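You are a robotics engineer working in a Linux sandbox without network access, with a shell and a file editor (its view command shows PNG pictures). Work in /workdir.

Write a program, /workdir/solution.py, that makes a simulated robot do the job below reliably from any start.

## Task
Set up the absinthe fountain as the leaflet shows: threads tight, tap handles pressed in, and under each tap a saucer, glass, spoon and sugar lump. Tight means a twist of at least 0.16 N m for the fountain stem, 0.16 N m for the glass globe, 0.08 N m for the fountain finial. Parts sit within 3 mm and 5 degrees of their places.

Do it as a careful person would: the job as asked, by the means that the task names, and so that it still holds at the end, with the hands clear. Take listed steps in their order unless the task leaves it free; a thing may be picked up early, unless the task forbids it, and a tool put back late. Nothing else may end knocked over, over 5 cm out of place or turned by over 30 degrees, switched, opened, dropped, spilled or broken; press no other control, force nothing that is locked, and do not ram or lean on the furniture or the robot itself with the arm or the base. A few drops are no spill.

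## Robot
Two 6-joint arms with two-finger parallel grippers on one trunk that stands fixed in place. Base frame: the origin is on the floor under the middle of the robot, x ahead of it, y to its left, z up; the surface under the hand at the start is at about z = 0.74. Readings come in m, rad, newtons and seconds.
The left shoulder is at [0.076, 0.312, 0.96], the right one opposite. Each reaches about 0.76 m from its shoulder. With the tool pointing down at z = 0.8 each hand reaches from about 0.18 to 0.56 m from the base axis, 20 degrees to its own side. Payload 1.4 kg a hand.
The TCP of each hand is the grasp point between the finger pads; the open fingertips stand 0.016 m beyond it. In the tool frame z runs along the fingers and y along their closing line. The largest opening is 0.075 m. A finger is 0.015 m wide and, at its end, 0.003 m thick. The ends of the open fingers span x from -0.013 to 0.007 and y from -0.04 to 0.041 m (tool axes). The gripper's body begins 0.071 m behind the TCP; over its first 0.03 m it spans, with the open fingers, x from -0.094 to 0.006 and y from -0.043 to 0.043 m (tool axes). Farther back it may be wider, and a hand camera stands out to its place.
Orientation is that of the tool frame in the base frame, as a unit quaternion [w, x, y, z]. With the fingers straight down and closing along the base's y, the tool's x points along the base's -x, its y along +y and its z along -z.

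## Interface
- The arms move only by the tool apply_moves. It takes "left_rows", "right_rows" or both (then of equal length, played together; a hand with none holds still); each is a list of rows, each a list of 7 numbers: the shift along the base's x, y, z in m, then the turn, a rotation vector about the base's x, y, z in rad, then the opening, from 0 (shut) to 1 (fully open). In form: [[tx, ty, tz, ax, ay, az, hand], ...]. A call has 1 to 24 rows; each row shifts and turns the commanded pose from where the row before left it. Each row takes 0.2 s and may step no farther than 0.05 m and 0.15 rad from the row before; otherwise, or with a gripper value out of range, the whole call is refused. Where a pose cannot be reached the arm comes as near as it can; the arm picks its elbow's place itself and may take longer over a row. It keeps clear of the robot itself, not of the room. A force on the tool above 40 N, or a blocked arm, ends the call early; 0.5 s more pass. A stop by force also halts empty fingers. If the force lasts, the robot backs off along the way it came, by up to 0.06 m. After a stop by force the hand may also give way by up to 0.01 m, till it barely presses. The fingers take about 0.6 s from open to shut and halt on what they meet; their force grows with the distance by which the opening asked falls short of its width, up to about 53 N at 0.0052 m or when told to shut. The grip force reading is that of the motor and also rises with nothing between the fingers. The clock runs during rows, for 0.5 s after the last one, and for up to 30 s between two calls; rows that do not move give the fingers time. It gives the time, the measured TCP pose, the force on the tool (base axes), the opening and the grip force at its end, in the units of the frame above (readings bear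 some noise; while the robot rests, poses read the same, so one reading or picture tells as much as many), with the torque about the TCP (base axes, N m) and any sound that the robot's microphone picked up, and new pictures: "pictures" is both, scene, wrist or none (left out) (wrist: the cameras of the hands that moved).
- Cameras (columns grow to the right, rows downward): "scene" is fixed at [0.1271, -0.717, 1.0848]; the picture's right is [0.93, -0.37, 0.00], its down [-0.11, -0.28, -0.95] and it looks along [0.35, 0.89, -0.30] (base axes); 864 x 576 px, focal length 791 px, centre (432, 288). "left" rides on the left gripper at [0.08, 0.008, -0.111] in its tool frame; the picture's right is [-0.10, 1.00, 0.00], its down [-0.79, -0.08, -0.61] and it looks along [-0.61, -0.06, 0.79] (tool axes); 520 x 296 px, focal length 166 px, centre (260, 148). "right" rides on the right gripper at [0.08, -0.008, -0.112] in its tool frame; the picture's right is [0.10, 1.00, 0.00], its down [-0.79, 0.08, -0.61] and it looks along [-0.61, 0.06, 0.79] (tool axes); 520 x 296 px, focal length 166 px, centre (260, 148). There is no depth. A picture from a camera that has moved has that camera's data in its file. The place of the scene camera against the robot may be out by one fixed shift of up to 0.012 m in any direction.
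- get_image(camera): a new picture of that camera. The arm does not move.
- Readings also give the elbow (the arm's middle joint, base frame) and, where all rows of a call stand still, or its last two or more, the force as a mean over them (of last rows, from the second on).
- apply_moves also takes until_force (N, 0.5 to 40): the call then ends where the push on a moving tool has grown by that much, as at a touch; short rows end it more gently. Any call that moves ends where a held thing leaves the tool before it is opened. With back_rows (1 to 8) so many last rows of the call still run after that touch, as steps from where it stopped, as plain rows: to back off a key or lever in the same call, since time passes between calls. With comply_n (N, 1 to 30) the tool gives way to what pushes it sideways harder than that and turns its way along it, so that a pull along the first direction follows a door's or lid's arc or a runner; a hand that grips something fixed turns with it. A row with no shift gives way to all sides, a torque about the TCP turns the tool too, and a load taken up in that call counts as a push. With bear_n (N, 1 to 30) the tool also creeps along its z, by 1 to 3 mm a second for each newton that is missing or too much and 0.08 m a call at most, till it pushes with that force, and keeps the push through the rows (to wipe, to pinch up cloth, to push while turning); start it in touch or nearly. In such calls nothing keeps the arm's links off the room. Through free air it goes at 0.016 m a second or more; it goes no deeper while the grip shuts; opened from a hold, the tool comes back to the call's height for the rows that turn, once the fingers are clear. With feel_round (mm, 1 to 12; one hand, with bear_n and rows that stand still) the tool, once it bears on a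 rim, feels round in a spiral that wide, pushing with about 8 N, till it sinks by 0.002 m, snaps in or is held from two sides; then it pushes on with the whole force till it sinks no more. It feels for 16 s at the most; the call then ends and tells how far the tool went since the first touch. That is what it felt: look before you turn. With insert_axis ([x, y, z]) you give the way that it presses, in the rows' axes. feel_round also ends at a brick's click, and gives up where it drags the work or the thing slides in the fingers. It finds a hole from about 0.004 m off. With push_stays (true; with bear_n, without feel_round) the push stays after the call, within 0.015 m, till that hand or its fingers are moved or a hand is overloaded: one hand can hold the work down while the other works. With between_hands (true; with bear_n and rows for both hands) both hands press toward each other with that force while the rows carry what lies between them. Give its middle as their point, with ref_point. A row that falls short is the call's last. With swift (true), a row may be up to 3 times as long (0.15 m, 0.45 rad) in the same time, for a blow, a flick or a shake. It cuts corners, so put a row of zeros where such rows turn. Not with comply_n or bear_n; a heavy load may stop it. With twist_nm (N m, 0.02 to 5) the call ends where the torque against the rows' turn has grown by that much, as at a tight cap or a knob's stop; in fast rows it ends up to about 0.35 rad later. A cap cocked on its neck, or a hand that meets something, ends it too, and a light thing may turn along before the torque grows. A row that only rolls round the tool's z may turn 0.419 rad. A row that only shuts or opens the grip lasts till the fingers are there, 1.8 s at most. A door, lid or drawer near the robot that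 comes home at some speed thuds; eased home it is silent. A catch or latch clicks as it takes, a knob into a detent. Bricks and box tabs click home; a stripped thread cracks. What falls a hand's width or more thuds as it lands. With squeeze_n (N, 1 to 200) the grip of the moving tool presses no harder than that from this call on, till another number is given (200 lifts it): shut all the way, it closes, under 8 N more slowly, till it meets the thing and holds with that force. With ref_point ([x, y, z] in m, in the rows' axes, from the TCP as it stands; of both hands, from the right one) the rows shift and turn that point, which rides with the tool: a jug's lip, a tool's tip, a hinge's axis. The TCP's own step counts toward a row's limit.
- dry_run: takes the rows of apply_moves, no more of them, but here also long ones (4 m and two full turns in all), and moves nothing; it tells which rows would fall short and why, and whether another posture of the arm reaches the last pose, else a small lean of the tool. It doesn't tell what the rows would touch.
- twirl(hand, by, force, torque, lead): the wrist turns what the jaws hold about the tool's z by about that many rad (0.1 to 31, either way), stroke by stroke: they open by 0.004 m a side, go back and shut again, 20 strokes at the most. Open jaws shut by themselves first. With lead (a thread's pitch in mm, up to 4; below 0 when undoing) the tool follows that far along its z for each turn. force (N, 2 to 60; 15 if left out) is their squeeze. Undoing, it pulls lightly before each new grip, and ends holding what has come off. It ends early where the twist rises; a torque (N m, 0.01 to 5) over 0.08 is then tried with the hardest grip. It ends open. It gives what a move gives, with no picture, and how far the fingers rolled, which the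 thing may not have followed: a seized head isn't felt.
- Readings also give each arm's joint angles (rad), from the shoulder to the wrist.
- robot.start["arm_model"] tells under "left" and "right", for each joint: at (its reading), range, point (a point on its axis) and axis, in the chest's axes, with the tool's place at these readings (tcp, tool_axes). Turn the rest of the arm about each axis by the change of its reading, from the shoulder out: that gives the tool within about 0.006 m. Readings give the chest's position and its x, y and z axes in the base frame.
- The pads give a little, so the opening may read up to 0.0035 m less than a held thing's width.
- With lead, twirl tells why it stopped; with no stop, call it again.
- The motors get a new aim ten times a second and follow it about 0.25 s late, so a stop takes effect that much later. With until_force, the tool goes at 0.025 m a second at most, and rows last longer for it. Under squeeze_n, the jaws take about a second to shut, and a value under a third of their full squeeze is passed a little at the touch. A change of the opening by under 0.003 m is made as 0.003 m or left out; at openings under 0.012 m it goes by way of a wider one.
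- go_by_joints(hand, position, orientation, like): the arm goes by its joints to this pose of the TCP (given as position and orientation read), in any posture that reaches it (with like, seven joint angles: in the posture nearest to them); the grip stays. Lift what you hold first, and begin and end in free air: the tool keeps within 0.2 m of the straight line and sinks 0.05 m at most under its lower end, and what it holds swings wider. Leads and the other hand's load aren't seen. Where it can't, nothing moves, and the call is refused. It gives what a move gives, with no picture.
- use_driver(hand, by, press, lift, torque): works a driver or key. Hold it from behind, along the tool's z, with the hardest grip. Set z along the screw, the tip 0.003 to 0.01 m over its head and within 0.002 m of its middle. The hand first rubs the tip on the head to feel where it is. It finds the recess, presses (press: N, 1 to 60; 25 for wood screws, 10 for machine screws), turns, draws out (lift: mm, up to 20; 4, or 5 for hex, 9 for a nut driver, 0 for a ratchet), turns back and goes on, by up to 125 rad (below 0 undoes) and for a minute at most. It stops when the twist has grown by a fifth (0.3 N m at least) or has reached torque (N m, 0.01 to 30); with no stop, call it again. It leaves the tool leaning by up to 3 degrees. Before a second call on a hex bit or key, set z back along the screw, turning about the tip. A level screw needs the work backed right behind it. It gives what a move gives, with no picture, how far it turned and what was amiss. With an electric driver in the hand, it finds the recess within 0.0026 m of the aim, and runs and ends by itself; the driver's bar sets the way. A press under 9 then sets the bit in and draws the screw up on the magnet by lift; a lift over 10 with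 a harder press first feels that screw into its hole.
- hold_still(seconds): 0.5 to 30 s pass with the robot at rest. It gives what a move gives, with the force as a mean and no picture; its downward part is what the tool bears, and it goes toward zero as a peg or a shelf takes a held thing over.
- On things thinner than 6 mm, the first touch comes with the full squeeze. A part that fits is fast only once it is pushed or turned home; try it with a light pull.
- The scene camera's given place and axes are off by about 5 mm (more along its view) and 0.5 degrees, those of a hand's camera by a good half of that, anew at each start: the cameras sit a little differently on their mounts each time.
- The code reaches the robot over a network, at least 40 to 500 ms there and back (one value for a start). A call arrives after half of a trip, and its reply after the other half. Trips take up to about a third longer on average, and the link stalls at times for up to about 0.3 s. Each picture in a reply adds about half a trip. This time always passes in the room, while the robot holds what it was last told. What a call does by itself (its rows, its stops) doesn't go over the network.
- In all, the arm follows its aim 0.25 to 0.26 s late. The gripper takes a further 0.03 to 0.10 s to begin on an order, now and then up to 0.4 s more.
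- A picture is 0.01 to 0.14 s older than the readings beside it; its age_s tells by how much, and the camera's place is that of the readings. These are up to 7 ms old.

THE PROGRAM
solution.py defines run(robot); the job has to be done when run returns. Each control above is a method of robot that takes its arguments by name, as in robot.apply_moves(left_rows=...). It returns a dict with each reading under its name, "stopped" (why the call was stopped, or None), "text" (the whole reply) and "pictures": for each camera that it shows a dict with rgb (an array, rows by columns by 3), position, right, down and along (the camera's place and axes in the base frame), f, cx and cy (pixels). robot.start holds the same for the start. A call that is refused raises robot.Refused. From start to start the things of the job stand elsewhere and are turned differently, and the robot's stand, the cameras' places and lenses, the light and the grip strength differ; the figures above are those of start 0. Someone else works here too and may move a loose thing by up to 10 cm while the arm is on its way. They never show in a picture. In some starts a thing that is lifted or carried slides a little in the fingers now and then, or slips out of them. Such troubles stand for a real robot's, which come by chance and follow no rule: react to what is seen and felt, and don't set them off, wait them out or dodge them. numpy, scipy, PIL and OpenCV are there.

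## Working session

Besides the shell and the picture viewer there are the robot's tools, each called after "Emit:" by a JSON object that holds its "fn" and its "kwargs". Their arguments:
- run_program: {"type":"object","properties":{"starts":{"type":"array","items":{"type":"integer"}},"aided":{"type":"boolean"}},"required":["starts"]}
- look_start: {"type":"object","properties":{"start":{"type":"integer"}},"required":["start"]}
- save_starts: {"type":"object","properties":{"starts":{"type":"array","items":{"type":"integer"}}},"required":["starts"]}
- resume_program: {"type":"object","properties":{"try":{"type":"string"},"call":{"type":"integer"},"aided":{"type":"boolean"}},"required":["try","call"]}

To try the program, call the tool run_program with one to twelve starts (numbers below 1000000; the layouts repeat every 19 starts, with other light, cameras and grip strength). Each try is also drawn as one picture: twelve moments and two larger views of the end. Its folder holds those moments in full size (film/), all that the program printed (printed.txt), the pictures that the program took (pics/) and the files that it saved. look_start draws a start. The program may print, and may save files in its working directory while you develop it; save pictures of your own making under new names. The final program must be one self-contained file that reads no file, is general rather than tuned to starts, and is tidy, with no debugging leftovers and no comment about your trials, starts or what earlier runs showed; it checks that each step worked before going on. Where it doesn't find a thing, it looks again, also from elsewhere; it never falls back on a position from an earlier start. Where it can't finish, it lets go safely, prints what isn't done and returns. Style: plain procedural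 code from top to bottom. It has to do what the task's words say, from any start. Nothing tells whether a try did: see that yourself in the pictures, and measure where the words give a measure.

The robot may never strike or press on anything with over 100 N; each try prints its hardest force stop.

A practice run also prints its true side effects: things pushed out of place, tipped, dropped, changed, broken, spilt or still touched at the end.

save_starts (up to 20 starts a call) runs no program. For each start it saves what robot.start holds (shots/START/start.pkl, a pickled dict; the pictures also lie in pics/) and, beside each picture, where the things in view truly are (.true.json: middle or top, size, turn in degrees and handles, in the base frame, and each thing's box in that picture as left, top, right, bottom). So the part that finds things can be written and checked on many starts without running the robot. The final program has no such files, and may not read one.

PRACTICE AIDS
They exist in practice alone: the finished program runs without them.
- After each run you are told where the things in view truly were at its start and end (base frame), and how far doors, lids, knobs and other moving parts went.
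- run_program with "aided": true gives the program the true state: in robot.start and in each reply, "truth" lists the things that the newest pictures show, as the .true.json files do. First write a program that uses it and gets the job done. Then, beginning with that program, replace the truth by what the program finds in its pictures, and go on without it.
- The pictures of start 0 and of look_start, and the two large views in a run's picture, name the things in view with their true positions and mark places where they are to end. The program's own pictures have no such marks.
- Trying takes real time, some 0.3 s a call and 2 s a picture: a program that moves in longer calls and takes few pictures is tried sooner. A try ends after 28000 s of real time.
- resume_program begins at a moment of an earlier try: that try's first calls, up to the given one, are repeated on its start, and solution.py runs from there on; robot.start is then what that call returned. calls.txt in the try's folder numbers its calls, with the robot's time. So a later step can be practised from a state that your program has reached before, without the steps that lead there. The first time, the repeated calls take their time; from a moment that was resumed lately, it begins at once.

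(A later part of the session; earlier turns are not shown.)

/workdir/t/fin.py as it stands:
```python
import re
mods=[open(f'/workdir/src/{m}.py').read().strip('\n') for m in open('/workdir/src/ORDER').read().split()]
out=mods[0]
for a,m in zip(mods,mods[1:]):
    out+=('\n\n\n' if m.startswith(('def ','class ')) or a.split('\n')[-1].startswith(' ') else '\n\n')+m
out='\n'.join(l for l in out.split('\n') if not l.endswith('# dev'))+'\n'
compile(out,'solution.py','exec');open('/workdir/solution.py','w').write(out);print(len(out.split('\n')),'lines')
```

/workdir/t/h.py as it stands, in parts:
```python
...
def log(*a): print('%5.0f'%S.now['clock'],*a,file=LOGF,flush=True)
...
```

Emit:
{"fn": "run_program", "kwargs": {"starts": [38,39,40,41,42,43,44,45,46,51,52,68], "aided": true}}

```text
start 38: the program ran to its end; ended at 2761 s after 1694 calls; force stops 0; side effects: none; picture: runs/044_start38/film.png
truly, at the start (base frame, m): marble plinth middle [0.481, 0.239, 0.756], turned -88.0 degrees; tap bar middle [0.37, 0.23, 0.777], turned -90.0 degrees; rubber washer middle [0.358, 0.446, 0.757], turned -112.0 degrees; ice guard middle [0.486, -0.133, 0.796], turned -138.0 degrees; fountain lid middle [0.501, -0.024, 0.758], turned -90.0 degrees; bistro saucer middle [0.39, 0.774, 0.75], turned 50.0 degrees; absinthe glass middle [0.652, 0.642, 0.802], turned 125.0 degrees; absinthe spoon middle [0.481, 0.603, 0.753], turned -168.0 degrees; sugar lump middle [0.381, -0.181, 0.752], turned -136.0 degrees; bistro saucer middle [0.534, 0.718, 0.75], turned -86.0 degrees; absinthe glass middle [0.668, 0.755, 0.802], turned 88.0 degrees; absinthe spoon middle [0.498, 0.525, 0.753], turned -168.0 degrees; sugar lump middle [0.363, -0.21, 0.752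], turned -106.0 degrees; fountain stem middle [0.629, 0.508, 0.759], turned 24.0 degrees; glass globe middle [0.631, -0.15, 0.797], turned 84.0 degrees; fountain finial middle [0.313, 0.112, 0.751], turned 42.0 degrees
truly, at the end (base frame, m): marble plinth middle [0.481, 0.239, 0.756], turned -88.0 degrees; tap bar middle [0.481, 0.239, 0.975], turned -89.0 degrees; ice guard middle [0.483, 0.238, 1.069], turned -101.0 degrees; fountain lid middle [0.493, -0.041, 0.758], turned 34.0 degrees; bistro saucer middle [0.39, 0.774, 0.75], turned 50.0 degrees; absinthe glass middle [0.652, 0.642, 0.802], turned 125.0 degrees; absinthe spoon middle [0.481, 0.603, 0.753], turned -168.0 degrees; sugar lump middle [0.381, -0.181, 0.752], turned -137.0 degrees; bistro saucer middle [0.534, 0.718, 0.75], turned -86.0 degrees; absinthe glass middle [0.668, 0.755, 0.802], turned 88.0 degrees; absinthe spoon middle [0.498, 0.525, 0.753], turned -168.0 degrees; sugar lump middle [0.363, -0.209, 0.752], turned -107.0 degrees; fountain stem middle [0.481, 0.239, 0.88], turned -160.0 degrees; glass globe middle [0.481, 0.239, 1.061], turned 107.0 degrees; fountain finial middle [0.493, -0.041, 0.785], turned -72.0 degrees; tap handle middle [0.482, 0.153, 0.996], turned 91.0 degrees
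Stopped: the lid is not where it was.
Not done: finial, lid, saucer 1, saucer 2, glass 1, glass 2, spoon 1, spoon 2, sugar 1, sugar 2.

start 39: the program ran to its end; ended at 5666 s after 3379 calls; force stops 0; side effects: none; picture: runs/044_start39/film.png
truly, at the start (base frame, m): marble plinth middle [0.492, 0.233, 0.756], turned -90.0 degrees; tap bar middle [0.341, 0.214, 0.777], turned -90.0 degrees; rubber washer middle [0.346, 0.426, 0.757], turned -81.0 degrees; ice guard middle [0.595, -0.063, 0.796], turned 95.0 degrees; fountain lid middle [0.482, -0.031, 0.758], turned -32.0 degrees; bistro saucer middle [0.348, 0.733, 0.75], turned 97.0 degrees; absinthe glass middle [0.642, 0.68, 0.802], turned 104.0 degrees; absinthe spoon middle [0.471, 0.603, 0.753], turned 177.0 degrees; sugar lump middle [0.459, -0.26, 0.752], turned -135.0 degrees; bistro saucer middle [0.499, 0.732, 0.75], turned 138.0 degrees; absinthe glass middle [0.655, 0.778, 0.802], turned -13.0 degrees; absinthe spoon middle [0.468, 0.523, 0.753], turned 177.0 degrees; sugar lump middle [0.442, -0.29, 0.752], turned -105.0 degrees; fountain stem middle [0.649, 0.481, 0.76], turned -57.0 degrees; glass globe middle [0.7, -0.074, 0.81], turned -86.0 degrees; fountain finial middle [0.419, -0.176, 0.751], turned -164.0 degrees
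truly, at the end (base frame, m): marble plinth middle [0.492, 0.233, 0.756], turned -90.0 degrees; tap bar middle [0.492, 0.234, 0.975], turned -92.0 degrees; fountain lid middle [0.492, 0.234, 1.142], turned -70.0 degrees; bistro saucer middle [0.491, 0.115, 0.765], turned -7.0 degrees; absinthe glass middle [0.492, 0.117, 0.822], turned 94.0 degrees; absinthe spoon middle [0.461, 0.354, 0.886], turned -180.0 degrees; sugar lump middle [0.492, 0.353, 0.895], turned -89.0 degrees; bistro saucer middle [0.492, 0.352, 0.765], turned 79.0 degrees; absinthe glass middle [0.492, 0.352, 0.822], turned -83.0 degrees; absinthe spoon middle [0.46, 0.117, 0.886], turned 179.0 degrees; sugar lump middle [0.491, 0.115, 0.895], turned 90.0 degrees; fountain stem middle [0.492, 0.233, 0.88], turned 157.0 degrees; glass globe middle [0.492, 0.233, 1.061], turned -138.0 degrees; fountain finial middle [0.492, 0.234, 1.168], turned -142.0 degrees; tap handle middle [0.489, 0.148, 0.996], turned 87.0 degrees; service coupe middle [0.4, -0.55, 0.799], turned -90.0 degrees
The fountain is set up.

start 40: the program ran to its end; ended at 4808 s after 2765 calls; force stops 1, the hardest at 42 N; side effects: none; picture: runs/044_start40/film.png
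truly, at the start (base frame, m): marble plinth middle [0.384, 0.313, 0.756], turned 89.0 degrees; tap bar middle [0.265, 0.303, 0.777], turned -96.0 degrees; rubber washer middle [0.27, 0.568, 0.757], turned -106.0 degrees; ice guard middle [0.469, -0.048, 0.796], turned -29.0 degrees; fountain lid middle [0.529, -0.15, 0.758], turned -60.0 degrees; bistro saucer middle [0.29, 0.831, 0.75], turned -85.0 degrees; absinthe glass middle [0.614, 0.667, 0.802], turned 5.0 degrees; absinthe spoon middle [0.405, 0.665, 0.753], turned -178.0 degrees; sugar lump middle [0.307, -0.164, 0.752], turned -109.0 degrees; bistro saucer middle [0.481, 0.818, 0.75], turned -101.0 degrees; absinthe glass middle [0.602, 0.807, 0.802], turned -65.0 degrees; absinthe spoon middle [0.408, 0.585, 0.753], turned -178.0 degrees; sugar lump middle [0.305, -0.198, 0.752], turned -79.0 degrees; fountain stem middle [0.571, 0.59, 0.76], turned -96.0 degrees; glass globe middle [0.636, 0.047, 0.797], turned -7.0 degrees; fountain finial middle [0.415, -0.141, 0.751], turned -52.0 degrees
truly, at the end (base frame, m): marble plinth middle [0.38, 0.312, 0.756], turned 90.0 degrees; tap bar middle [0.381, 0.312, 0.975], turned -90.0 degrees; rubber washer middle [0.381, 0.311, 0.99], turned -166.0 degrees; fountain lid middle [0.38, 0.312, 1.142], turned -75.0 degrees; bistro saucer middle [0.38, 0.195, 0.765], turned -148.0 degrees; absinthe glass middle [0.379, 0.194, 0.822], turned 49.0 degrees; absinthe spoon middle [0.346, 0.43, 0.886], turned -179.0 degrees; sugar lump middle [0.378, 0.429, 0.895], turned -90.0 degrees; bistro saucer middle [0.379, 0.431, 0.765], turned -170.0 degrees; absinthe glass middle [0.378, 0.431, 0.822], turned -101.0 degrees; absinthe spoon middle [0.348, 0.195,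 0.886], turned -180.0 degrees; sugar lump middle [0.38, 0.194, 0.895], turned 91.0 degrees; fountain stem middle [0.38, 0.312, 0.88], turned 180.0 degrees; glass globe middle [0.38, 0.312, 1.061], turned 42.0 degrees; fountain finial middle [0.38, 0.312, 1.168], turned -179.0 degrees; tap handle middle [0.381, 0.226, 0.996], turned 89.0 degrees
The fountain is set up.

start 41: the program ran to its end; ended at 3616 s after 2016 calls; force stops 0; side effects: none; picture: runs/044_start41/film.png
truly, at the start (base frame, m): marble plinth middle [0.444, 0.275, 0.756], turned -93.0 degrees; tap bar middle [0.307, 0.257, 0.777], turned -102.0 degrees; rubber washer middle [0.306, 0.457, 0.757], turned -79.0 degrees; ice guard middle [0.455, -0.071, 0.796], turned 166.0 degrees; fountain lid middle [0.538, -0.276, 0.758], turned -125.0 degrees; bistro saucer middle [0.341, 0.729, 0.75], turned 118.0 degrees; absinthe glass middle [0.629, 0.566, 0.802], turned 93.0 degrees; absinthe spoon middle [0.494, 0.593, 0.753], turned 169.0 degrees; sugar lump middle [0.374, -0.245, 0.752], turned -130.0 degrees; bistro saucer middle [0.49, 0.728, 0.75], turned -174.0 degrees; absinthe glass middle [0.608, 0.681, 0.802], turned 0.0 degrees; absinthe spoon middle [0.479, 0.514, 0.753], turned 169.0 degrees; sugar lump middle [0.359, -0.276, 0.752], turned -100.0 degrees; fountain stem middle [0.685, 0.487, 0.86], turned -84.0 degrees; glass globe middle [0.624, -0.062, 0.81], turned -96.0 degrees; fountain finial middle [0.304, 0.069, 0.751], turned 120.0 degrees
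truly, at the end (base frame, m): marble plinth middle [0.444, 0.276, 0.756], turned -93.0 degrees; tap bar middle [0.443, 0.275, 0.975], turned -92.0 degrees; fountain lid middle [0.444, 0.276, 1.142], turned -113.0 degrees; bistro saucer middle [0.437, 0.158, 0.765], turned 80.0 degrees; absinthe glass middle [0.451, 0.396, 0.822], turned 60.0 degrees; absinthe spoon middle [0.42, 0.397, 0.886], turned 177.0 degrees; sugar lump middle [0.453, 0.394, 0.895], turned 87.0 degrees; bistro saucer middle [0.45, 0.395, 0.765], turned 148.0 degrees; absinthe glass middle [0.438, 0.159, 0.822], turned -6.0 degrees; absinthe spoon middle [0.405, 0.161, 0.886], turned 177.0 degrees; sugar lump middle [0.436, 0.159, 0.895], turned -3.0 degrees; fountain stem middle [0.444, 0.276, 0.88], turned -63.0 degrees; glass globe middle [0.444, 0.276, 1.061], turned -58.0 degrees; fountain finial middle [0.444, 0.276, 1.168], turned 107.0 degrees; tap handle middle [0.44, 0.19, 0.996], turned 90.0 degrees; tap handle middle [0.446, 0.361, 0.996], turned 88.0 degrees
The fountain is set up.

start 42: the program ran to its end; ended at 2627 s after 1431 calls; force stops 0; side effects: none; picture: runs/044_start42/film.png
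truly, at the start (base frame, m): marble plinth middle [0.45, 0.18, 0.756], turned -90.0 degrees; tap bar middle [0.341, 0.241, 0.777], turned -85.0 degrees; rubber washer middle [0.315, 0.44, 0.757], turned -53.0 degrees; ice guard middle [0.432, -0.213, 0.796], turned 78.0 degrees; fountain lid middle [0.464, -0.113, 0.758], turned -109.0 degrees; bistro saucer middle [0.341, 0.671, 0.75], turned -97.0 degrees; absinthe glass middle [0.608, 0.469, 0.802], turned -120.0 degrees; absinthe spoon middle [0.455, 0.553, 0.753], turned -178.0 degrees; sugar lump middle [0.307, -0.285, 0.752], turned -108.0 degrees; bistro saucer middle [0.498, 0.706, 0.75], turned -65.0 degrees; absinthe glass middle [0.628, 0.684, 0.802], turned 86.0 degrees; absinthe spoon middle [0.458, 0.473, 0.753], turned -178.0 degrees; sugar lump middle [0.305, -0.319, 0.752], turned -78.0 degrees; fountain stem middle [0.628, 0.45, 0.76], turned -100.0 degrees; glass globe middle [0.654, -0.164, 0.797], turned 143.0 degrees; fountain finial middle [0.435, -0.026, 0.751], turned -153.0 degrees
truly, at the end (base frame, m): marble plinth middle [0.45, 0.18, 0.756], turned -90.0 degrees; tap bar middle [0.45, 0.179, 0.975], turned -90.0 degrees; rubber washer middle [0.321, 0.434, 0.741], turned -8.0 degrees; ice guard middle [0.432, -0.213, 0.796], turned 78.0 degrees; fountain lid middle [0.464, -0.113, 0.758], turned -109.0 degrees; bistro saucer middle [0.341, 0.671, 0.75], turned -97.0 degrees; absinthe glass middle [0.446, 0.616, 0.802], turned -99.0 degrees; absinthe spoon middle [0.455, 0.553, 0.753], turned -178.0 degrees; sugar lump middle [0.307, -0.285, 0.752], turned -108.0 degrees; bistro saucer middle [0.498, 0.706, 0.75], turned -65.0 degrees; absinthe glass middle [0.628, 0.684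, 0.802], turned 86.0 degrees; absinthe spoon middle [0.452, 0.47, 0.753], turned 174.0 degrees; sugar lump middle [0.305, -0.319, 0.752], turned -78.0 degrees; fountain stem middle [0.45, 0.18, 0.88], turned 157.0 degrees; glass globe middle [0.654, -0.164, 0.797], turned 143.0 degrees; tap handle middle [0.444, -0.408, 0.748], turned 23.0 degrees
Stopped: the washer cannot be gripped.
Not done: washer, globe, handle 1, handle 2, guard, finial, lid, saucer 1, saucer 2, glass 1, glass 2, spoon 1, spoon 2, sugar 1, sugar 2.

start 43: the program ran to its end; ended at 4470 s after 2515 calls; force stops 0; side effects: none; picture: runs/044_start43/film.png
truly, at the start (base frame, m): marble plinth middle [0.481, 0.224, 0.756], turned -90.0 degrees; tap bar middle [0.351, 0.246, 0.777], turned -85.0 degrees; rubber washer middle [0.35, 0.442, 0.757], turned -110.0 degrees; ice guard middle [0.468, -0.293, 0.796], turned 174.0 degrees; fountain lid middle [0.493, -0.024, 0.758], turned -107.0 degrees; bistro saucer middle [0.417, 0.741, 0.75], turned -84.0 degrees; absinthe glass middle [0.665, 0.591, 0.802], turned 6.0 degrees; absinthe spoon middle [0.526, 0.564, 0.753], turned 178.0 degrees; sugar lump middle [0.474, -0.186, 0.752], turned -92.0 degrees; bistro saucer middle [0.547, 0.713, 0.75], turned -97.0 degrees; absinthe glass middle [0.67, 0.727, 0.802], turned 0.0 degrees; absinthe spoon middle [0.523, 0.484, 0.753], turned 178.0 degrees; sugar lump middle [0.482, -0.219, 0.752], turned -62.0 degrees; fountain stem middle [0.718, 0.498, 0.86], turned -155.0 degrees; glass globe middle [0.679, -0.152, 0.797], turned 169.0 degrees; fountain finial middle [0.545, -0.116, 0.751], turned -4.0 degrees
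truly, at the end (base frame, m): marble plinth middle [0.473, 0.228, 0.756], turned -93.0 degrees; tap bar middle [0.474, 0.228, 0.975], turned -91.0 degrees; fountain lid middle [0.473, 0.227, 1.142], turned 39.0 degrees; bistro saucer middle [0.479, 0.346, 0.765], turned -140.0 degrees; absinthe glass middle [0.477, 0.347, 0.822], turned -9.0 degrees; absinthe spoon middle [0.435, 0.111, 0.886], turned 177.0 degrees; sugar lump middle [0.479, 0.347, 0.895], turned -94.0 degrees; absinthe glass middle [0.467, 0.111, 0.822], turned -44.0 degrees; absinthe spoon middle [0.447, 0.349, 0.886], turned 177.0 degrees; sugar lump middle [0.467, 0.11, 0.895], turned -2.0 degrees; fountain stem middle [0.473, 0.228, 0.88], turned -164.0 degrees; glass globe middle [0.473, 0.228, 1.061], turned -129.0 degrees; fountain finial middle [0.473, 0.227, 1.168], turned 66.0 degrees; tap handle middle [0.476, 0.314, 0.996], turned 88.0 degrees; tap handle middle [0.472, 0.142, 0.996], turned 88.0 degrees; service coupe middle [0.4, -0.55, 0.799], turned -90.0 degrees
The fountain is set up.

start 44: the program ran to its end; ended at 3207 s after 1960 calls; force stops 0; side effects: none; picture: runs/044_start44/film.png
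truly, at the start (base frame, m): marble plinth middle [0.428, 0.261, 0.756], turned -89.0 degrees; tap bar middle [0.32, 0.272, 0.777], turned -88.0 degrees; rubber washer middle [0.312, 0.476, 0.757], turned -101.0 degrees; ice guard middle [0.485, -0.05, 0.796], turned 23.0 degrees; fountain lid middle [0.489, -0.145, 0.758], turned -9.0 degrees; bistro saucer middle [0.302, 0.702, 0.75], turned 97.0 degrees; absinthe glass middle [0.59, 0.603, 0.802], turned 105.0 degrees; absinthe spoon middle [0.447, 0.585, 0.753], turned 178.0 degrees; sugar lump middle [0.323, -0.24, 0.752], turned -80.0 degrees; bistro saucer middle [0.49, 0.738, 0.75], turned -104.0 degrees; absinthe glass middle [0.643, 0.713, 0.802], turned 162.0 degrees; absinthe spoon middle [0.444, 0.505, 0.753], turned 178.0 degrees; sugar lump middle [0.338, -0.27, 0.752], turned -50.0 degrees; fountain stem middle [0.633, 0.492, 0.86], turned -97.0 degrees; glass globe middle [0.607, -0.061, 0.81], turned -87.0 degrees; fountain finial middle [0.556, -0.268, 0.751], turned 1.0 degrees
truly, at the end (base frame, m): marble plinth middle [0.427, 0.261, 0.756], turned -89.0 degrees; tap bar middle [0.427, 0.261, 0.975], turned -89.0 degrees; fountain lid middle [0.428, 0.26, 1.142], turned 7.0 degrees; bistro saucer middle [0.425, 0.38, 0.765], turned -16.0 degrees; absinthe spoon middle [0.396, 0.143, 0.886], turned -180.0 degrees; sugar lump middle [0.425, 0.38, 0.895], turned -90.0 degrees; absinthe glass middle [0.425, 0.38, 0.822], turned 106.0 degrees; absinthe spoon middle [0.394, 0.381, 0.886], turned -180.0 degrees; fountain stem middle [0.427, 0.261, 0.88], turned -136.0 degrees; glass globe middle [0.427, 0.261, 1.061], turned -48.0 degrees; fountain finial middle [0.428, 0.26, 1.168], turned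 -69.0 degrees; tap handle middle [0.426, 0.347, 0.996], turned 90.0 degrees; service coupe middle [0.35, -0.55, 0.799], turned -90.0 degrees; washer holder middle [0.312, 0.476, 0.751], turned -101.0 degrees; lemon service bottle middle [0.475, -0.55, 0.825], turned -110.0 degrees; gold jigger middle [0.325, -0.66, 0.786], turned -90.0 degrees
The fountain is set up.

start 45: the program ran to its end; ended at 3951 s after 2061 calls; force stops 0; side effects: none; picture: runs/044_start45/film.png
truly, at the start (base frame, m): marble plinth middle [0.377, 0.149, 0.756], turned -89.0 degrees; tap bar middle [0.269, 0.203, 0.777], turned -88.0 degrees; rubber washer middle [0.281, 0.442, 0.757], turned -88.0 degrees; ice guard middle [0.379, -0.206, 0.796], turned 140.0 degrees; fountain lid middle [0.403, -0.087, 0.758], turned -84.0 degrees; bistro saucer middle [0.298, 0.659, 0.75], turned 92.0 degrees; absinthe glass middle [0.596, 0.569, 0.802], turned -106.0 degrees; absinthe spoon middle [0.411, 0.517, 0.753], turned 179.0 degrees; sugar lump middle [0.272, -0.257, 0.752], turned -116.0 degrees; bistro saucer middle [0.444, 0.69, 0.75], turned -81.0 degrees; absinthe glass middle [0.584, 0.676, 0.802], turned -91.0 degrees; absinthe spoon middle [0.409, 0.437, 0.753], turned 179.0 degrees; sugar lump middle [0.266, -0.29, 0.752], turned -86.0 degrees; fountain stem middle [0.619, 0.447, 0.86], turned -122.0 degrees; glass globe middle [0.525, -0.212, 0.797], turned 170.0 degrees; fountain finial middle [0.627, -0.338, 0.751], turned -2.0 degrees
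truly, at the end (base frame, m): marble plinth middle [0.377, 0.149, 0.756], turned -89.0 degrees; tap bar middle [0.377, 0.15, 0.975], turned -88.0 degrees; bistro saucer middle [0.377, 0.03, 0.765], turned 22.0 degrees; absinthe glass middle [0.374, 0.267, 0.822], turned -158.0 degrees; absinthe spoon middle [0.347, 0.031, 0.886], turned -179.0 degrees; sugar lump middle [0.373, 0.267, 0.895], turned -89.0 degrees; bistro saucer middle [0.375, 0.267, 0.765], turned -140.0 degrees; absinthe glass middle [0.377, 0.03, 0.822], turned -116.0 degrees; absinthe spoon middle [0.342, 0.267, 0.886], turned -179.0 degrees; sugar lump middle [0.377, 0.03, 0.895], turned 89.0 degrees; fountain stem middle [0.377, 0.149, 0.88], turned -175.0 degrees; glass globe middle [0.377, 0.149, 1.061], turned -138.0 degrees; service coupe middle [0.3, -0.6, 0.799], turned -90.0 degrees; washer holder middle [0.281, 0.442, 0.751], turned -88.0 degrees; lemon service bottle middle [0.425, -0.6, 0.825], turned -110.0 degrees; spoon rest middle [0.407, 0.477, 0.746], turned -1.0 degrees
The fountain is set up.

start 46: the program ran to its end; ended at 3486 s after 1994 calls; force stops 0; side effects: none; picture: runs/044_start46/film.png
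truly, at the start (base frame, m): marble plinth middle [0.433, 0.307, 0.756], turned -93.0 degrees; tap bar middle [0.317, 0.251, 0.777], turned -91.0 degrees; rubber washer middle [0.308, 0.455, 0.757], turned -95.0 degrees; ice guard middle [0.601, -0.223, 0.796], turned -130.0 degrees; fountain lid middle [0.418, -0.005, 0.758], turned -23.0 degrees; bistro saucer middle [0.339, 0.783, 0.75], turned -159.0 degrees; absinthe glass middle [0.586, 0.697, 0.802], turned -91.0 degrees; absinthe spoon middle [0.439, 0.642, 0.753], turned -178.0 degrees; sugar lump middle [0.389, -0.139, 0.752], turned -77.0 degrees; bistro saucer middle [0.479, 0.772, 0.75], turned -89.0 degrees; absinthe glass middle [0.617, 0.788, 0.802], turned -1.0 degrees; absinthe spoon middle [0.441, 0.562, 0.753], turned -178.0 degrees; sugar lump middle [0.405, -0.169, 0.752], turned -47.0 degrees; fountain stem middle [0.654, 0.538, 0.76], turned -114.0 degrees; glass globe middle [0.633, -0.005, 0.81], turned -93.0 degrees; fountain finial middle [0.529, -0.046, 0.751], turned -145.0 degrees
truly, at the end (base frame, m): marble plinth middle [0.433, 0.307, 0.756], turned -93.0 degrees; tap bar middle [0.433, 0.307, 0.975], turned -93.0 degrees; fountain lid middle [0.433, 0.306, 1.142], turned -2.0 degrees; bistro saucer middle [0.426, 0.19, 0.765], turned 175.0 degrees; absinthe glass middle [0.426, 0.19, 0.822], turned -135.0 degrees; absinthe spoon middle [0.408, 0.427, 0.886], turned 176.0 degrees; sugar lump middle [0.44, 0.425, 0.895], turned 175.0 degrees; bistro saucer middle [0.437, 0.424, 0.765], turned -107.0 degrees; absinthe glass middle [0.438, 0.425, 0.822], turned -44.0 degrees; absinthe spoon middle [0.394, 0.193, 0.886], turned 176.0 degrees; sugar lump middle [0.425, 0.191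, 0.895], turned -5.0 degrees; fountain stem middle [0.433, 0.307, 0.88], turned 17.0 degrees; glass globe middle [0.433, 0.307, 1.061], turned -60.0 degrees; fountain finial middle [0.433, 0.306, 1.168], turned 139.0 degrees; tap handle middle [0.438, 0.393, 0.996], turned 87.0 degrees; tap handle middle [0.428, 0.221, 0.996], turned 88.0 degrees
The fountain is set up.

start 51: the program ran to its end; ended at 3295 s after 1874 calls; force stops 0; side effects: none; picture: runs/044_start51/film.png
truly, at the start (base frame, m): marble plinth middle [0.388, 0.259, 0.756], turned -88.0 degrees; tap bar middle [0.262, 0.285, 0.777], turned -97.0 degrees; rubber washer middle [0.281, 0.514, 0.757], turned -80.0 degrees; ice guard middle [0.575, -0.282, 0.796], turned -77.0 degrees; fountain lid middle [0.349, 0.025, 0.758], turned 175.0 degrees; bistro saucer middle [0.298, 0.745, 0.75], turned -8.0 degrees; absinthe glass middle [0.566, 0.553, 0.802], turned -144.0 degrees; absinthe spoon middle [0.406, 0.583, 0.753], turned 178.0 degrees; sugar lump middle [0.275, -0.237, 0.752], turned -103.0 degrees; bistro saucer middle [0.445, 0.726, 0.75], turned -82.0 degrees; absinthe glass middle [0.575, 0.779, 0.802], turned 95.0 degrees; absinthe spoon middle [0.403, 0.504, 0.753], turned 178.0 degrees; sugar lump middle [0.276, -0.271, 0.752], turned -73.0 degrees; fountain stem middle [0.559, 0.695, 0.759], turned 27.0 degrees; glass globe middle [0.502, -0.112, 0.797], turned 62.0 degrees; fountain finial middle [0.413, -0.25, 0.751], turned 154.0 degrees
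truly, at the end (base frame, m): marble plinth middle [0.388, 0.259, 0.756], turned -89.0 degrees; tap bar middle [0.388, 0.258, 0.975], turned -88.0 degrees; fountain lid middle [0.388, 0.259, 1.142], turned 166.0 degrees; bistro saucer middle [0.39, 0.141, 0.765], turned -62.0 degrees; absinthe glass middle [0.392, 0.141, 0.822], turned -178.0 degrees; absinthe spoon middle [0.359, 0.141, 0.886], turned -179.0 degrees; sugar lump middle [0.383, 0.377, 0.895], turned -89.0 degrees; bistro saucer middle [0.384, 0.377, 0.765], turned -151.0 degrees; absinthe glass middle [0.384, 0.379, 0.822], turned 27.0 degrees; absinthe spoon middle [0.352, 0.377, 0.886], turned -179.0 degrees; sugar lump middle [0.391, 0.142, 0.895], turned 91.0 degrees; fountain stem middle [0.388, 0.259, 0.88], turned 169.0 degrees; glass globe middle [0.388, 0.259, 1.061], turned 146.0 degrees; fountain finial middle [0.388, 0.259, 1.168], turned -158.0 degrees; tap handle middle [0.385, 0.344, 0.996], turned 91.0 degrees; tap handle middle [0.391, 0.172, 0.996], turned 93.0 degrees
The fountain is set up.

start 52: the program ran to its end; ended at 4413 s after 2730 calls; force stops 0; side effects: none; picture: runs/044_start52/film.png
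truly, at the start (base frame, m): marble plinth middle [0.389, 0.193, 0.756], turned -88.0 degrees; tap bar middle [0.268, 0.233, 0.777], turned -82.0 degrees; rubber washer middle [0.26, 0.42, 0.757], turned -92.0 degrees; ice guard middle [0.458, -0.213, 0.796], turned 141.0 degrees; fountain lid middle [0.39, -0.053, 0.758], turned -151.0 degrees; bistro saucer middle [0.324, 0.696, 0.75], turned -27.0 degrees; absinthe glass middle [0.57, 0.556, 0.802], turned -121.0 degrees; absinthe spoon middle [0.383, 0.534, 0.753], turned -176.0 degrees; sugar lump middle [0.367, -0.321, 0.752], turned -81.0 degrees; bistro saucer middle [0.483, 0.679, 0.75], turned -168.0 degrees; absinthe glass middle [0.612, 0.705, 0.802], turned -55.0 degrees; absinthe spoon middle [0.388, 0.454, 0.753], turned -176.0 degrees; sugar lump middle [0.381, -0.352, 0.752], turned -51.0 degrees; fountain stem middle [0.592, 0.435, 0.76], turned -130.0 degrees; glass globe middle [0.615, -0.187, 0.797], turned 145.0 degrees; fountain finial middle [0.379, -0.258, 0.751], turned 3.0 degrees
truly, at the end (base frame, m): marble plinth middle [0.388, 0.193, 0.756], turned -88.0 degrees; tap bar middle [0.388, 0.193, 0.975], turned -89.0 degrees; fountain lid middle [0.389, 0.193, 1.142], turned -145.0 degrees; bistro saucer middle [0.384, 0.312, 0.765], turned -95.0 degrees; absinthe glass middle [0.391, 0.076, 0.822], turned 176.0 degrees; absinthe spoon middle [0.353, 0.31, 0.886], turned -178.0 degrees; sugar lump middle [0.385, 0.31, 0.895], turned 93.0 degrees; bistro saucer middle [0.39, 0.075, 0.765], turned -170.0 degrees; absinthe glass middle [0.384, 0.311, 0.822], turned -136.0 degrees; absinthe spoon middle [0.358, 0.075, 0.886], turned -178.0 degrees; sugar lump middle [0.391, 0.076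, 0.895], turned 92.0 degrees; fountain stem middle [0.388, 0.193, 0.88], turned -77.0 degrees; glass globe middle [0.388, 0.193, 1.061], turned -67.0 degrees; fountain finial middle [0.389, 0.193, 1.168], turned -41.0 degrees; tap handle middle [0.386, 0.279, 0.996], turned 94.0 degrees; service coupe middle [0.3, -0.6, 0.799], turned -90.0 degrees
The fountain is set up.

start 68: the program ran to its end; ended at 4132 s after 2332 calls; force stops 0; side effects: none; picture: runs/044_start68/film.png
truly, at the start (base frame, m): marble plinth middle [0.49, 0.243, 0.756], turned -93.0 degrees; tap bar middle [0.362, 0.273, 0.777], turned -89.0 degrees; rubber washer middle [0.367, 0.46, 0.757], turned -84.0 degrees; ice guard middle [0.535, -0.237, 0.796], turned -62.0 degrees; fountain lid middle [0.514, -0.111, 0.758], turned -9.0 degrees; bistro saucer middle [0.392, 0.762, 0.75], turned -178.0 degrees; absinthe glass middle [0.699, 0.625, 0.802], turned 16.0 degrees; absinthe spoon middle [0.481, 0.589, 0.753], turned -173.0 degrees; sugar lump middle [0.399, -0.267, 0.752], turned -111.0 degrees; bistro saucer middle [0.547, 0.727, 0.75], turned -100.0 degrees; absinthe glass middle [0.683, 0.747, 0.802], turned 125.0 degrees; absinthe spoon middle [0.49, 0.51, 0.753], turned -173.0 degrees; sugar lump middle [0.395, -0.301, 0.752], turned -81.0 degrees; fountain stem middle [0.666, 0.485, 0.76], turned -67.0 degrees; glass globe middle [0.668, -0.154, 0.797], turned 123.0 degrees; fountain finial middle [0.361, 0.067, 0.751], turned 95.0 degrees
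truly, at the end (base frame, m): marble plinth middle [0.491, 0.243, 0.756], turned -93.0 degrees; tap bar middle [0.491, 0.242, 0.975], turned -92.0 degrees; fountain lid middle [0.49, 0.242, 1.142], turned -54.0 degrees; bistro saucer middle [0.496, 0.359, 0.765], turned 104.0 degrees; absinthe glass middle [0.496, 0.359, 0.822], turned -2.0 degrees; absinthe spoon middle [0.463, 0.361, 0.886], turned 176.0 degrees; sugar lump middle [0.496, 0.358, 0.895], turned -95.0 degrees; bistro saucer middle [0.483, 0.124, 0.765], turned -137.0 degrees; absinthe glass middle [0.483, 0.125, 0.822], turned 98.0 degrees; absinthe spoon middle [0.452, 0.126, 0.886], turned 177.0 degrees; sugar lump middle [0.483, 0.124, 0.895], turned -3.0 degrees; fountain stem middle [0.491, 0.243, 0.88], turned 117.0 degrees; glass globe middle [0.491, 0.243, 1.061], turned -151.0 degrees; fountain finial middle [0.49, 0.242, 1.168], turned 82.0 degrees; tap handle middle [0.489, 0.156, 0.996], turned 90.0 degrees; service coupe middle [0.4, -0.55, 0.799], turned -90.0 degrees
The fountain is set up.
```

```bash
cd /workdir; python3 t/sum.py 044
cat > t/end.py <<'E'
import sys,re,glob,numpy as np
for d in sorted(glob.glob(f'/workdir/runs/{sys.argv[1]}*'),key=lambda s:int(s.split('start')[1])):
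    last={}
    for m in re.finditer(r'TRUE (\w+(?: \d)?) par \[([^]]*)\] nom \[([^]]*)\] z (\S+) yaw (\S+)',open(d+'/log.txt').read()):
        last[m.group(1)]=[np.hypot(*map(float,m.group(k).split())) for k in(2,3)]+[float(m.group(5))]
    print(d[-2:],' '.join('%s %.1f/%.1f%s'%(k[:2]+k[-1]*(k[-1] in '12'),v[0],v[1],'(%d)'%v[2]*(k[:3] in('bar','han','spo','sug') and abs(v[2])>2)) for k,v in last.items() if v[0]<50 and k not in('stem','globe','washer','bar')))
E
python3 t/end.py 044
```

```text
044_start38 ste> ste {259 stem moved in fingers} T bar was glo T han1 han2> han2 gua {1481 plinth is not where it was} f.69 fin T {1745 a pose is out of right arm's reach} T {1759 finial lies otherwise than was tho} T {1762 a pose is out of right arm's reach} T {2025 a pose is out of right arm's reach} T {2196 a pose is out of right arm's reach} T {2336 a pose is out of left arm's reach} T {2354 finial lies otherwise than was tho} T {2356 lid is not where it was} f.67 T {2713 a pose is out of left arm's reach} T {2749 a pose is out of right arm's reach} T {2756 lid is not where it was} |2761 end cpu 97
044_start39 ste> ste T bar was glo {926 globe did not go in}** aside glo {1233 globe moved in fingers} {1339 globe did not go in}* aside glo {1604 globe did not go in} T han1 han2> han2 gua fin T lid {2955 lid did not go in} sau1 sau2 gla1 gla2 spo1 spo2 sug1 {3773 sugar 1 sits off its place} sug1 aside {3810 sugar 1 moved in fingers} aside sug1 {3950 sugar 1 sits off its place} sug1 {4045 sugar 1 sits off its place} sug1 sug2 {4278 sugar 2 sits off its place} sug2 {4300 sugar 2 is not where it was} {4343 sugar 2 sits off its place} sug2 {4559 R:spoon 1 sits off its place} sug1> spo1 sug1 {4868 sugar 1 sits off its place} sug1 {4972 sugar 1 sits off its place} sug1 {5068 sugar 1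 sits off its place} sug1 {5218 R:handle 1 sits off its place} str> |5666 end cpu 269
044_start40 ste> ste {423 stem did not go in} aside ste {610 stem did not go in} aside ste {768 stem did not go in} T bar was glo {1398 globe is not where it was} f.26 glo {1440 globe lies otherwise than was thou} glo {1492 globe moved in fingers} T han1> han1 han2> han2 gua fin <2326 force> {2330 left arm was held up: stopped in r} T lid {2985 lid did not go in} sau1 sau2 gla1 {3444 glass 1 sits off its place} gla1 {3571 glass 1 sits off its place} gla1 {3710 glass 1 sits off its place} gla1 gla2 spo1 spo2 sug1 {4264 sugar 1 could not be reached} f.58 sug1> sug1 sug2> sug2 |4808 end cpu 241
044_start41 ste T bar was glo T han1> han1 {1366 handle 1 sits off its place} str> han2> han2 gua fin T lid sau1 sau2 gla1 {2718 a pose is out of left arm's reach} gla2 spo1 spo2 sug1 sug2> sug2 |3616 end cpu 166
044_start42 f.25 gla2> {375 glass 1 has been moved} f.45 ste> {472 stem is not where it was} f.78 ste T bar {1071 bar did not go in} {1187 bar sits off its place} bar was {1271 washer is not where it was} f.12 {1294 washer cannot be gripped} f.95 {1327 washer cannot be gripped} f.07 {1401 washer cannot be gripped} f.93 {1468 washer cannot be gripped} f.75 {1658 washer cannot be gripped} f.89 {1854 washer cannot be gripped} f.98 {2046 washer cannot be gripped} f.75 {2227 washer cannot be gripped} f.85 {2418 washer cannot be gripped} f.85 {2608 washer cannot be gripped} |2627 end cpu 255
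044_start43 ste {319 stem did not go in} T bar was glo T han1> han1 han2> han2 {1536 handle 2 could not be reached} f.52 han2 {1681 handle 2 sits off its place} str> {1715 handle 2 sits off its place} han2 gua fin T {2700 finial did not come tight} T lid {2890 lid did not go in} sau1 sau2 {3064 saucer 2 is not where it was} f.65 sau2 {3119 saucer 2 was not between fingers} f.52 sau2 gla1 gla2 {3490 glass 2 sits off its place} gla2 {3592 glass 2 sits off its place} gla2 spo1 spo2 sug1 sug2> sug2 |4469 end cpu 173
044_start44 ste T bar was glo {744 globe moved in fingers} T han1 han2> han2 gua fin T lid sau1 sau2 gla1 gla2 spo1 spo2 {2664 spoon 2 sits off its place} spo2 sug1 sug2> sug2 |3207 end cpu 153
044_start45 ste T bar was {737 washer could not be reached} f.01 was glo T han1> han1 han2> han2 <1536 blocked> gua fin T lid sau1 sau2 gla1 gla2 {2720 glass 2 is not where it was} f.51 gla2 spo1 spo2 sug1 {3253 sugar 1 sits off its place} sug1 sug2 {3584 R:handle 2 sits off its place} str> |3950 end cpu 217
044_start46 ste> {212 stem moved in fingers} ste T bar was glo T han1 han2> han2 gua fin> aside fin> fin T lid sau1 sau2 {2332 saucer 2 could not be reached} f.59 sau2 gla1 {2584 glass 1 sits off its place} gla1 gla2 spo1 spo2 sug1 sug2 |3486 end cpu 174
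044_start51 ste> {219 stem is not where it was} f.72 ste T bar was glo T han1 han2> han2 gua> gua fin T lid sau1 sau2 gla1 gla2 spo1 spo2 sug1 sug2> sug2 |3295 end cpu 160
044_start52 ste> <187 thud> {194 stem slipped out of fingers} f.29 ste> {229 glass 1 has been moved} f.47 ste> {261 stem is not where it was} f.34 ste> {336 stem moved in fingers} ste T bar was {827 washer could not be reached} f.04 was glo> {953 globe moved in fingers} aside {975 globe is not where it was} f.42 glo {1139 globe did not go in}* T <left> han1 {1633 handle 1 was not between fingers} f.53 han1> han1 han2> han2 {1969 handle 2 sits off its place} str> {2007 handle 2 sits off its place} han2 {2124 handle 2 sits off its place} han2 gua fin T lid sau1 sau2 gla1 gla2 {3280 glass 2 is not where it was} f.52 gla2 spo1 <left> {3458 spoon 1 slipped out of fingers} f.52 spo1 {3580 spoon 1 sits off its place} spo1 {3703 spoon 1 sits off its place} spo1 spo2 sug1 sug2> sug2 |4413 end cpu 246
044_start68 ste> ste <left> {281 stem slipped out of fingers} f.83 ste {438 stem did not go in} T bar was glo> aside glo {1063 globe is not where it was} f.44 glo T <left> han1 han2> {1602 handle 2 was not between fingers} f.58 han2> han2 gua {1931 guard sits off its place} gua {1961 guard could not be reached} {2002 guard sits off its place} {2002 guard cannot be gripped} fin T lid sau1 sau2 {2918 saucer 2 sits off its place} sau2 gla1 gla2 spo1 {3358 spoon 1 sits off its place} spo1 {3460 spoon 1 sits off its place} spo1 spo2 <left> {3602 spoon 2 slipped out of fingers} f.49 spo2 sug1 sug2 |4132 end cpu 178
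38 ha1 1.0/1.0 ha2 2.0/2.0 gu 2.2/2.2
39 gu 1.0/1.0 li 1.0/1.0 sa1 1.0/1.0 sa2 1.0/1.0 gl1 2.2/2.0 gl2 0.0/1.0 sp1 0.6/1.4 sp2 2.2/3.1 su1 1.7/1.0 su2 1.3/2.0
40 ha1 1.0/1.0 ha2 0.0/0.0 gu 1.4/1.4 li 0.0/0.0 sa1 1.0/1.0 sa2 1.4/1.4 gl1 1.4/1.0 gl2 1.0/2.2 sp1 1.3/1.0 sp2 0.4/2.2 su1 1.0/0.0 su2 1.6/2.2
41 ha1 0.5/0.5(3) ha2 2.7/2.7 gu 1.0/1.0 li 0.0/0.0 sa1 0.8/0.8 sa2 1.2/1.2 gl1 1.4/0.8 gl2 1.4/2.3 sp1 1.1/1.6 sp2 1.1/2.3 su1 0.9/2.0 su2 1.7/2.8
42 
43 gu 2.0/2.0 li 1.0/1.0 sa1 0.3/0.3 sa2 0.3/0.3 gl1 1.0/0.8 gl2 2.2/2.5 sp1 1.7/0.8 sp2 1.9/1.5 su1 0.7/0.3 su2 0.3/1.2
44 ha1 0.5/0.5 ha2 0.5/0.5 gu 1.4/1.4 li 1.4/1.4 sa1 1.0/1.0 sa2 1.0/1.0 gl1 1.0/0.1 gl2 0.0/1.0 sp1 1.1/1.2 sp2 1.3/2.2 su1 0.1/1.1 su2 1.3/1.0
45 ha1 4.6/4.6(-3) ha2 3.6/3.6(-3) gu 1.4/1.4 li 1.0/1.0 sa1 2.3/2.3 sa2 0.1/0.1 gl1 0.0/2.3 gl2 1.0/0.9 sp1 2.5/0.5 sp2 0.6/1.2 su1 2.5/2.3 su2 1.1/1.9
46 ha1 0.5/0.5 ha2 0.5/0.5 gu 1.0/1.0 li 1.0/1.0 sa1 1.1/1.1 sa2 2.3/2.3 gl1 0.0/1.1 gl2 1.4/1.2 sp1 0.8/1.9 sp2 1.8/0.6 su1 0.8/2.5 su2 0.3/0.8
51 ha1 1.8/1.8 ha2 1.8/1.8 gu 1.0/1.0 li 0.0/0.0 sa1 0.1/0.1 sa2 1.9/1.9 gl1 2.0/1.9 gl2 2.0/2.8 sp1 1.3/0.9 sp2 1.4/2.1 su1 0.4/1.3 su2 1.1/2.9
52 ha2 1.0/1.0 gu 1.4/1.4 li 1.0/1.0 sa1 2.1/2.1 sa2 1.1/1.1 gl1 1.4/1.4 gl2 1.0/0.1 sp1 1.1/2.4 sp2 0.9/1.0 su1 1.1/1.4 su2 1.1/1.4
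68 ha1 2.7/2.7(3) gu 2.0/2.0 li 1.4/1.4 sa1 2.2/2.2 sa2 2.2/2.2 gl1 1.0/1.8 gl2 0.0/2.2 sp1 1.1/1.3 sp2 1.2/3.2 su1 0.9/2.2 su2 1.4/3.0
```

```bash
cd /workdir; wc -l src/*.py; ls runs | tail -15; nproc
```

```text
   206 src/arm.py
   120 src/calib.py
   262 src/find.py
   291 src/grip.py
   496 src/handle.py
    14 src/head.py
   236 src/job.py
   102 src/kin.py
   190 src/look.py
    94 src/parts.py
   239 src/plan.py
    37 src/seats.py
   218 src/sight.py
   162 src/solid.py
    46 src/survey.py
  2713 total
043_start55
043_start68
043_start69
044_start38
044_start39
044_start40
044_start41
044_start42
044_start43
044_start44
044_start45
044_start46
044_start51
044_start52
044_start68
2
```

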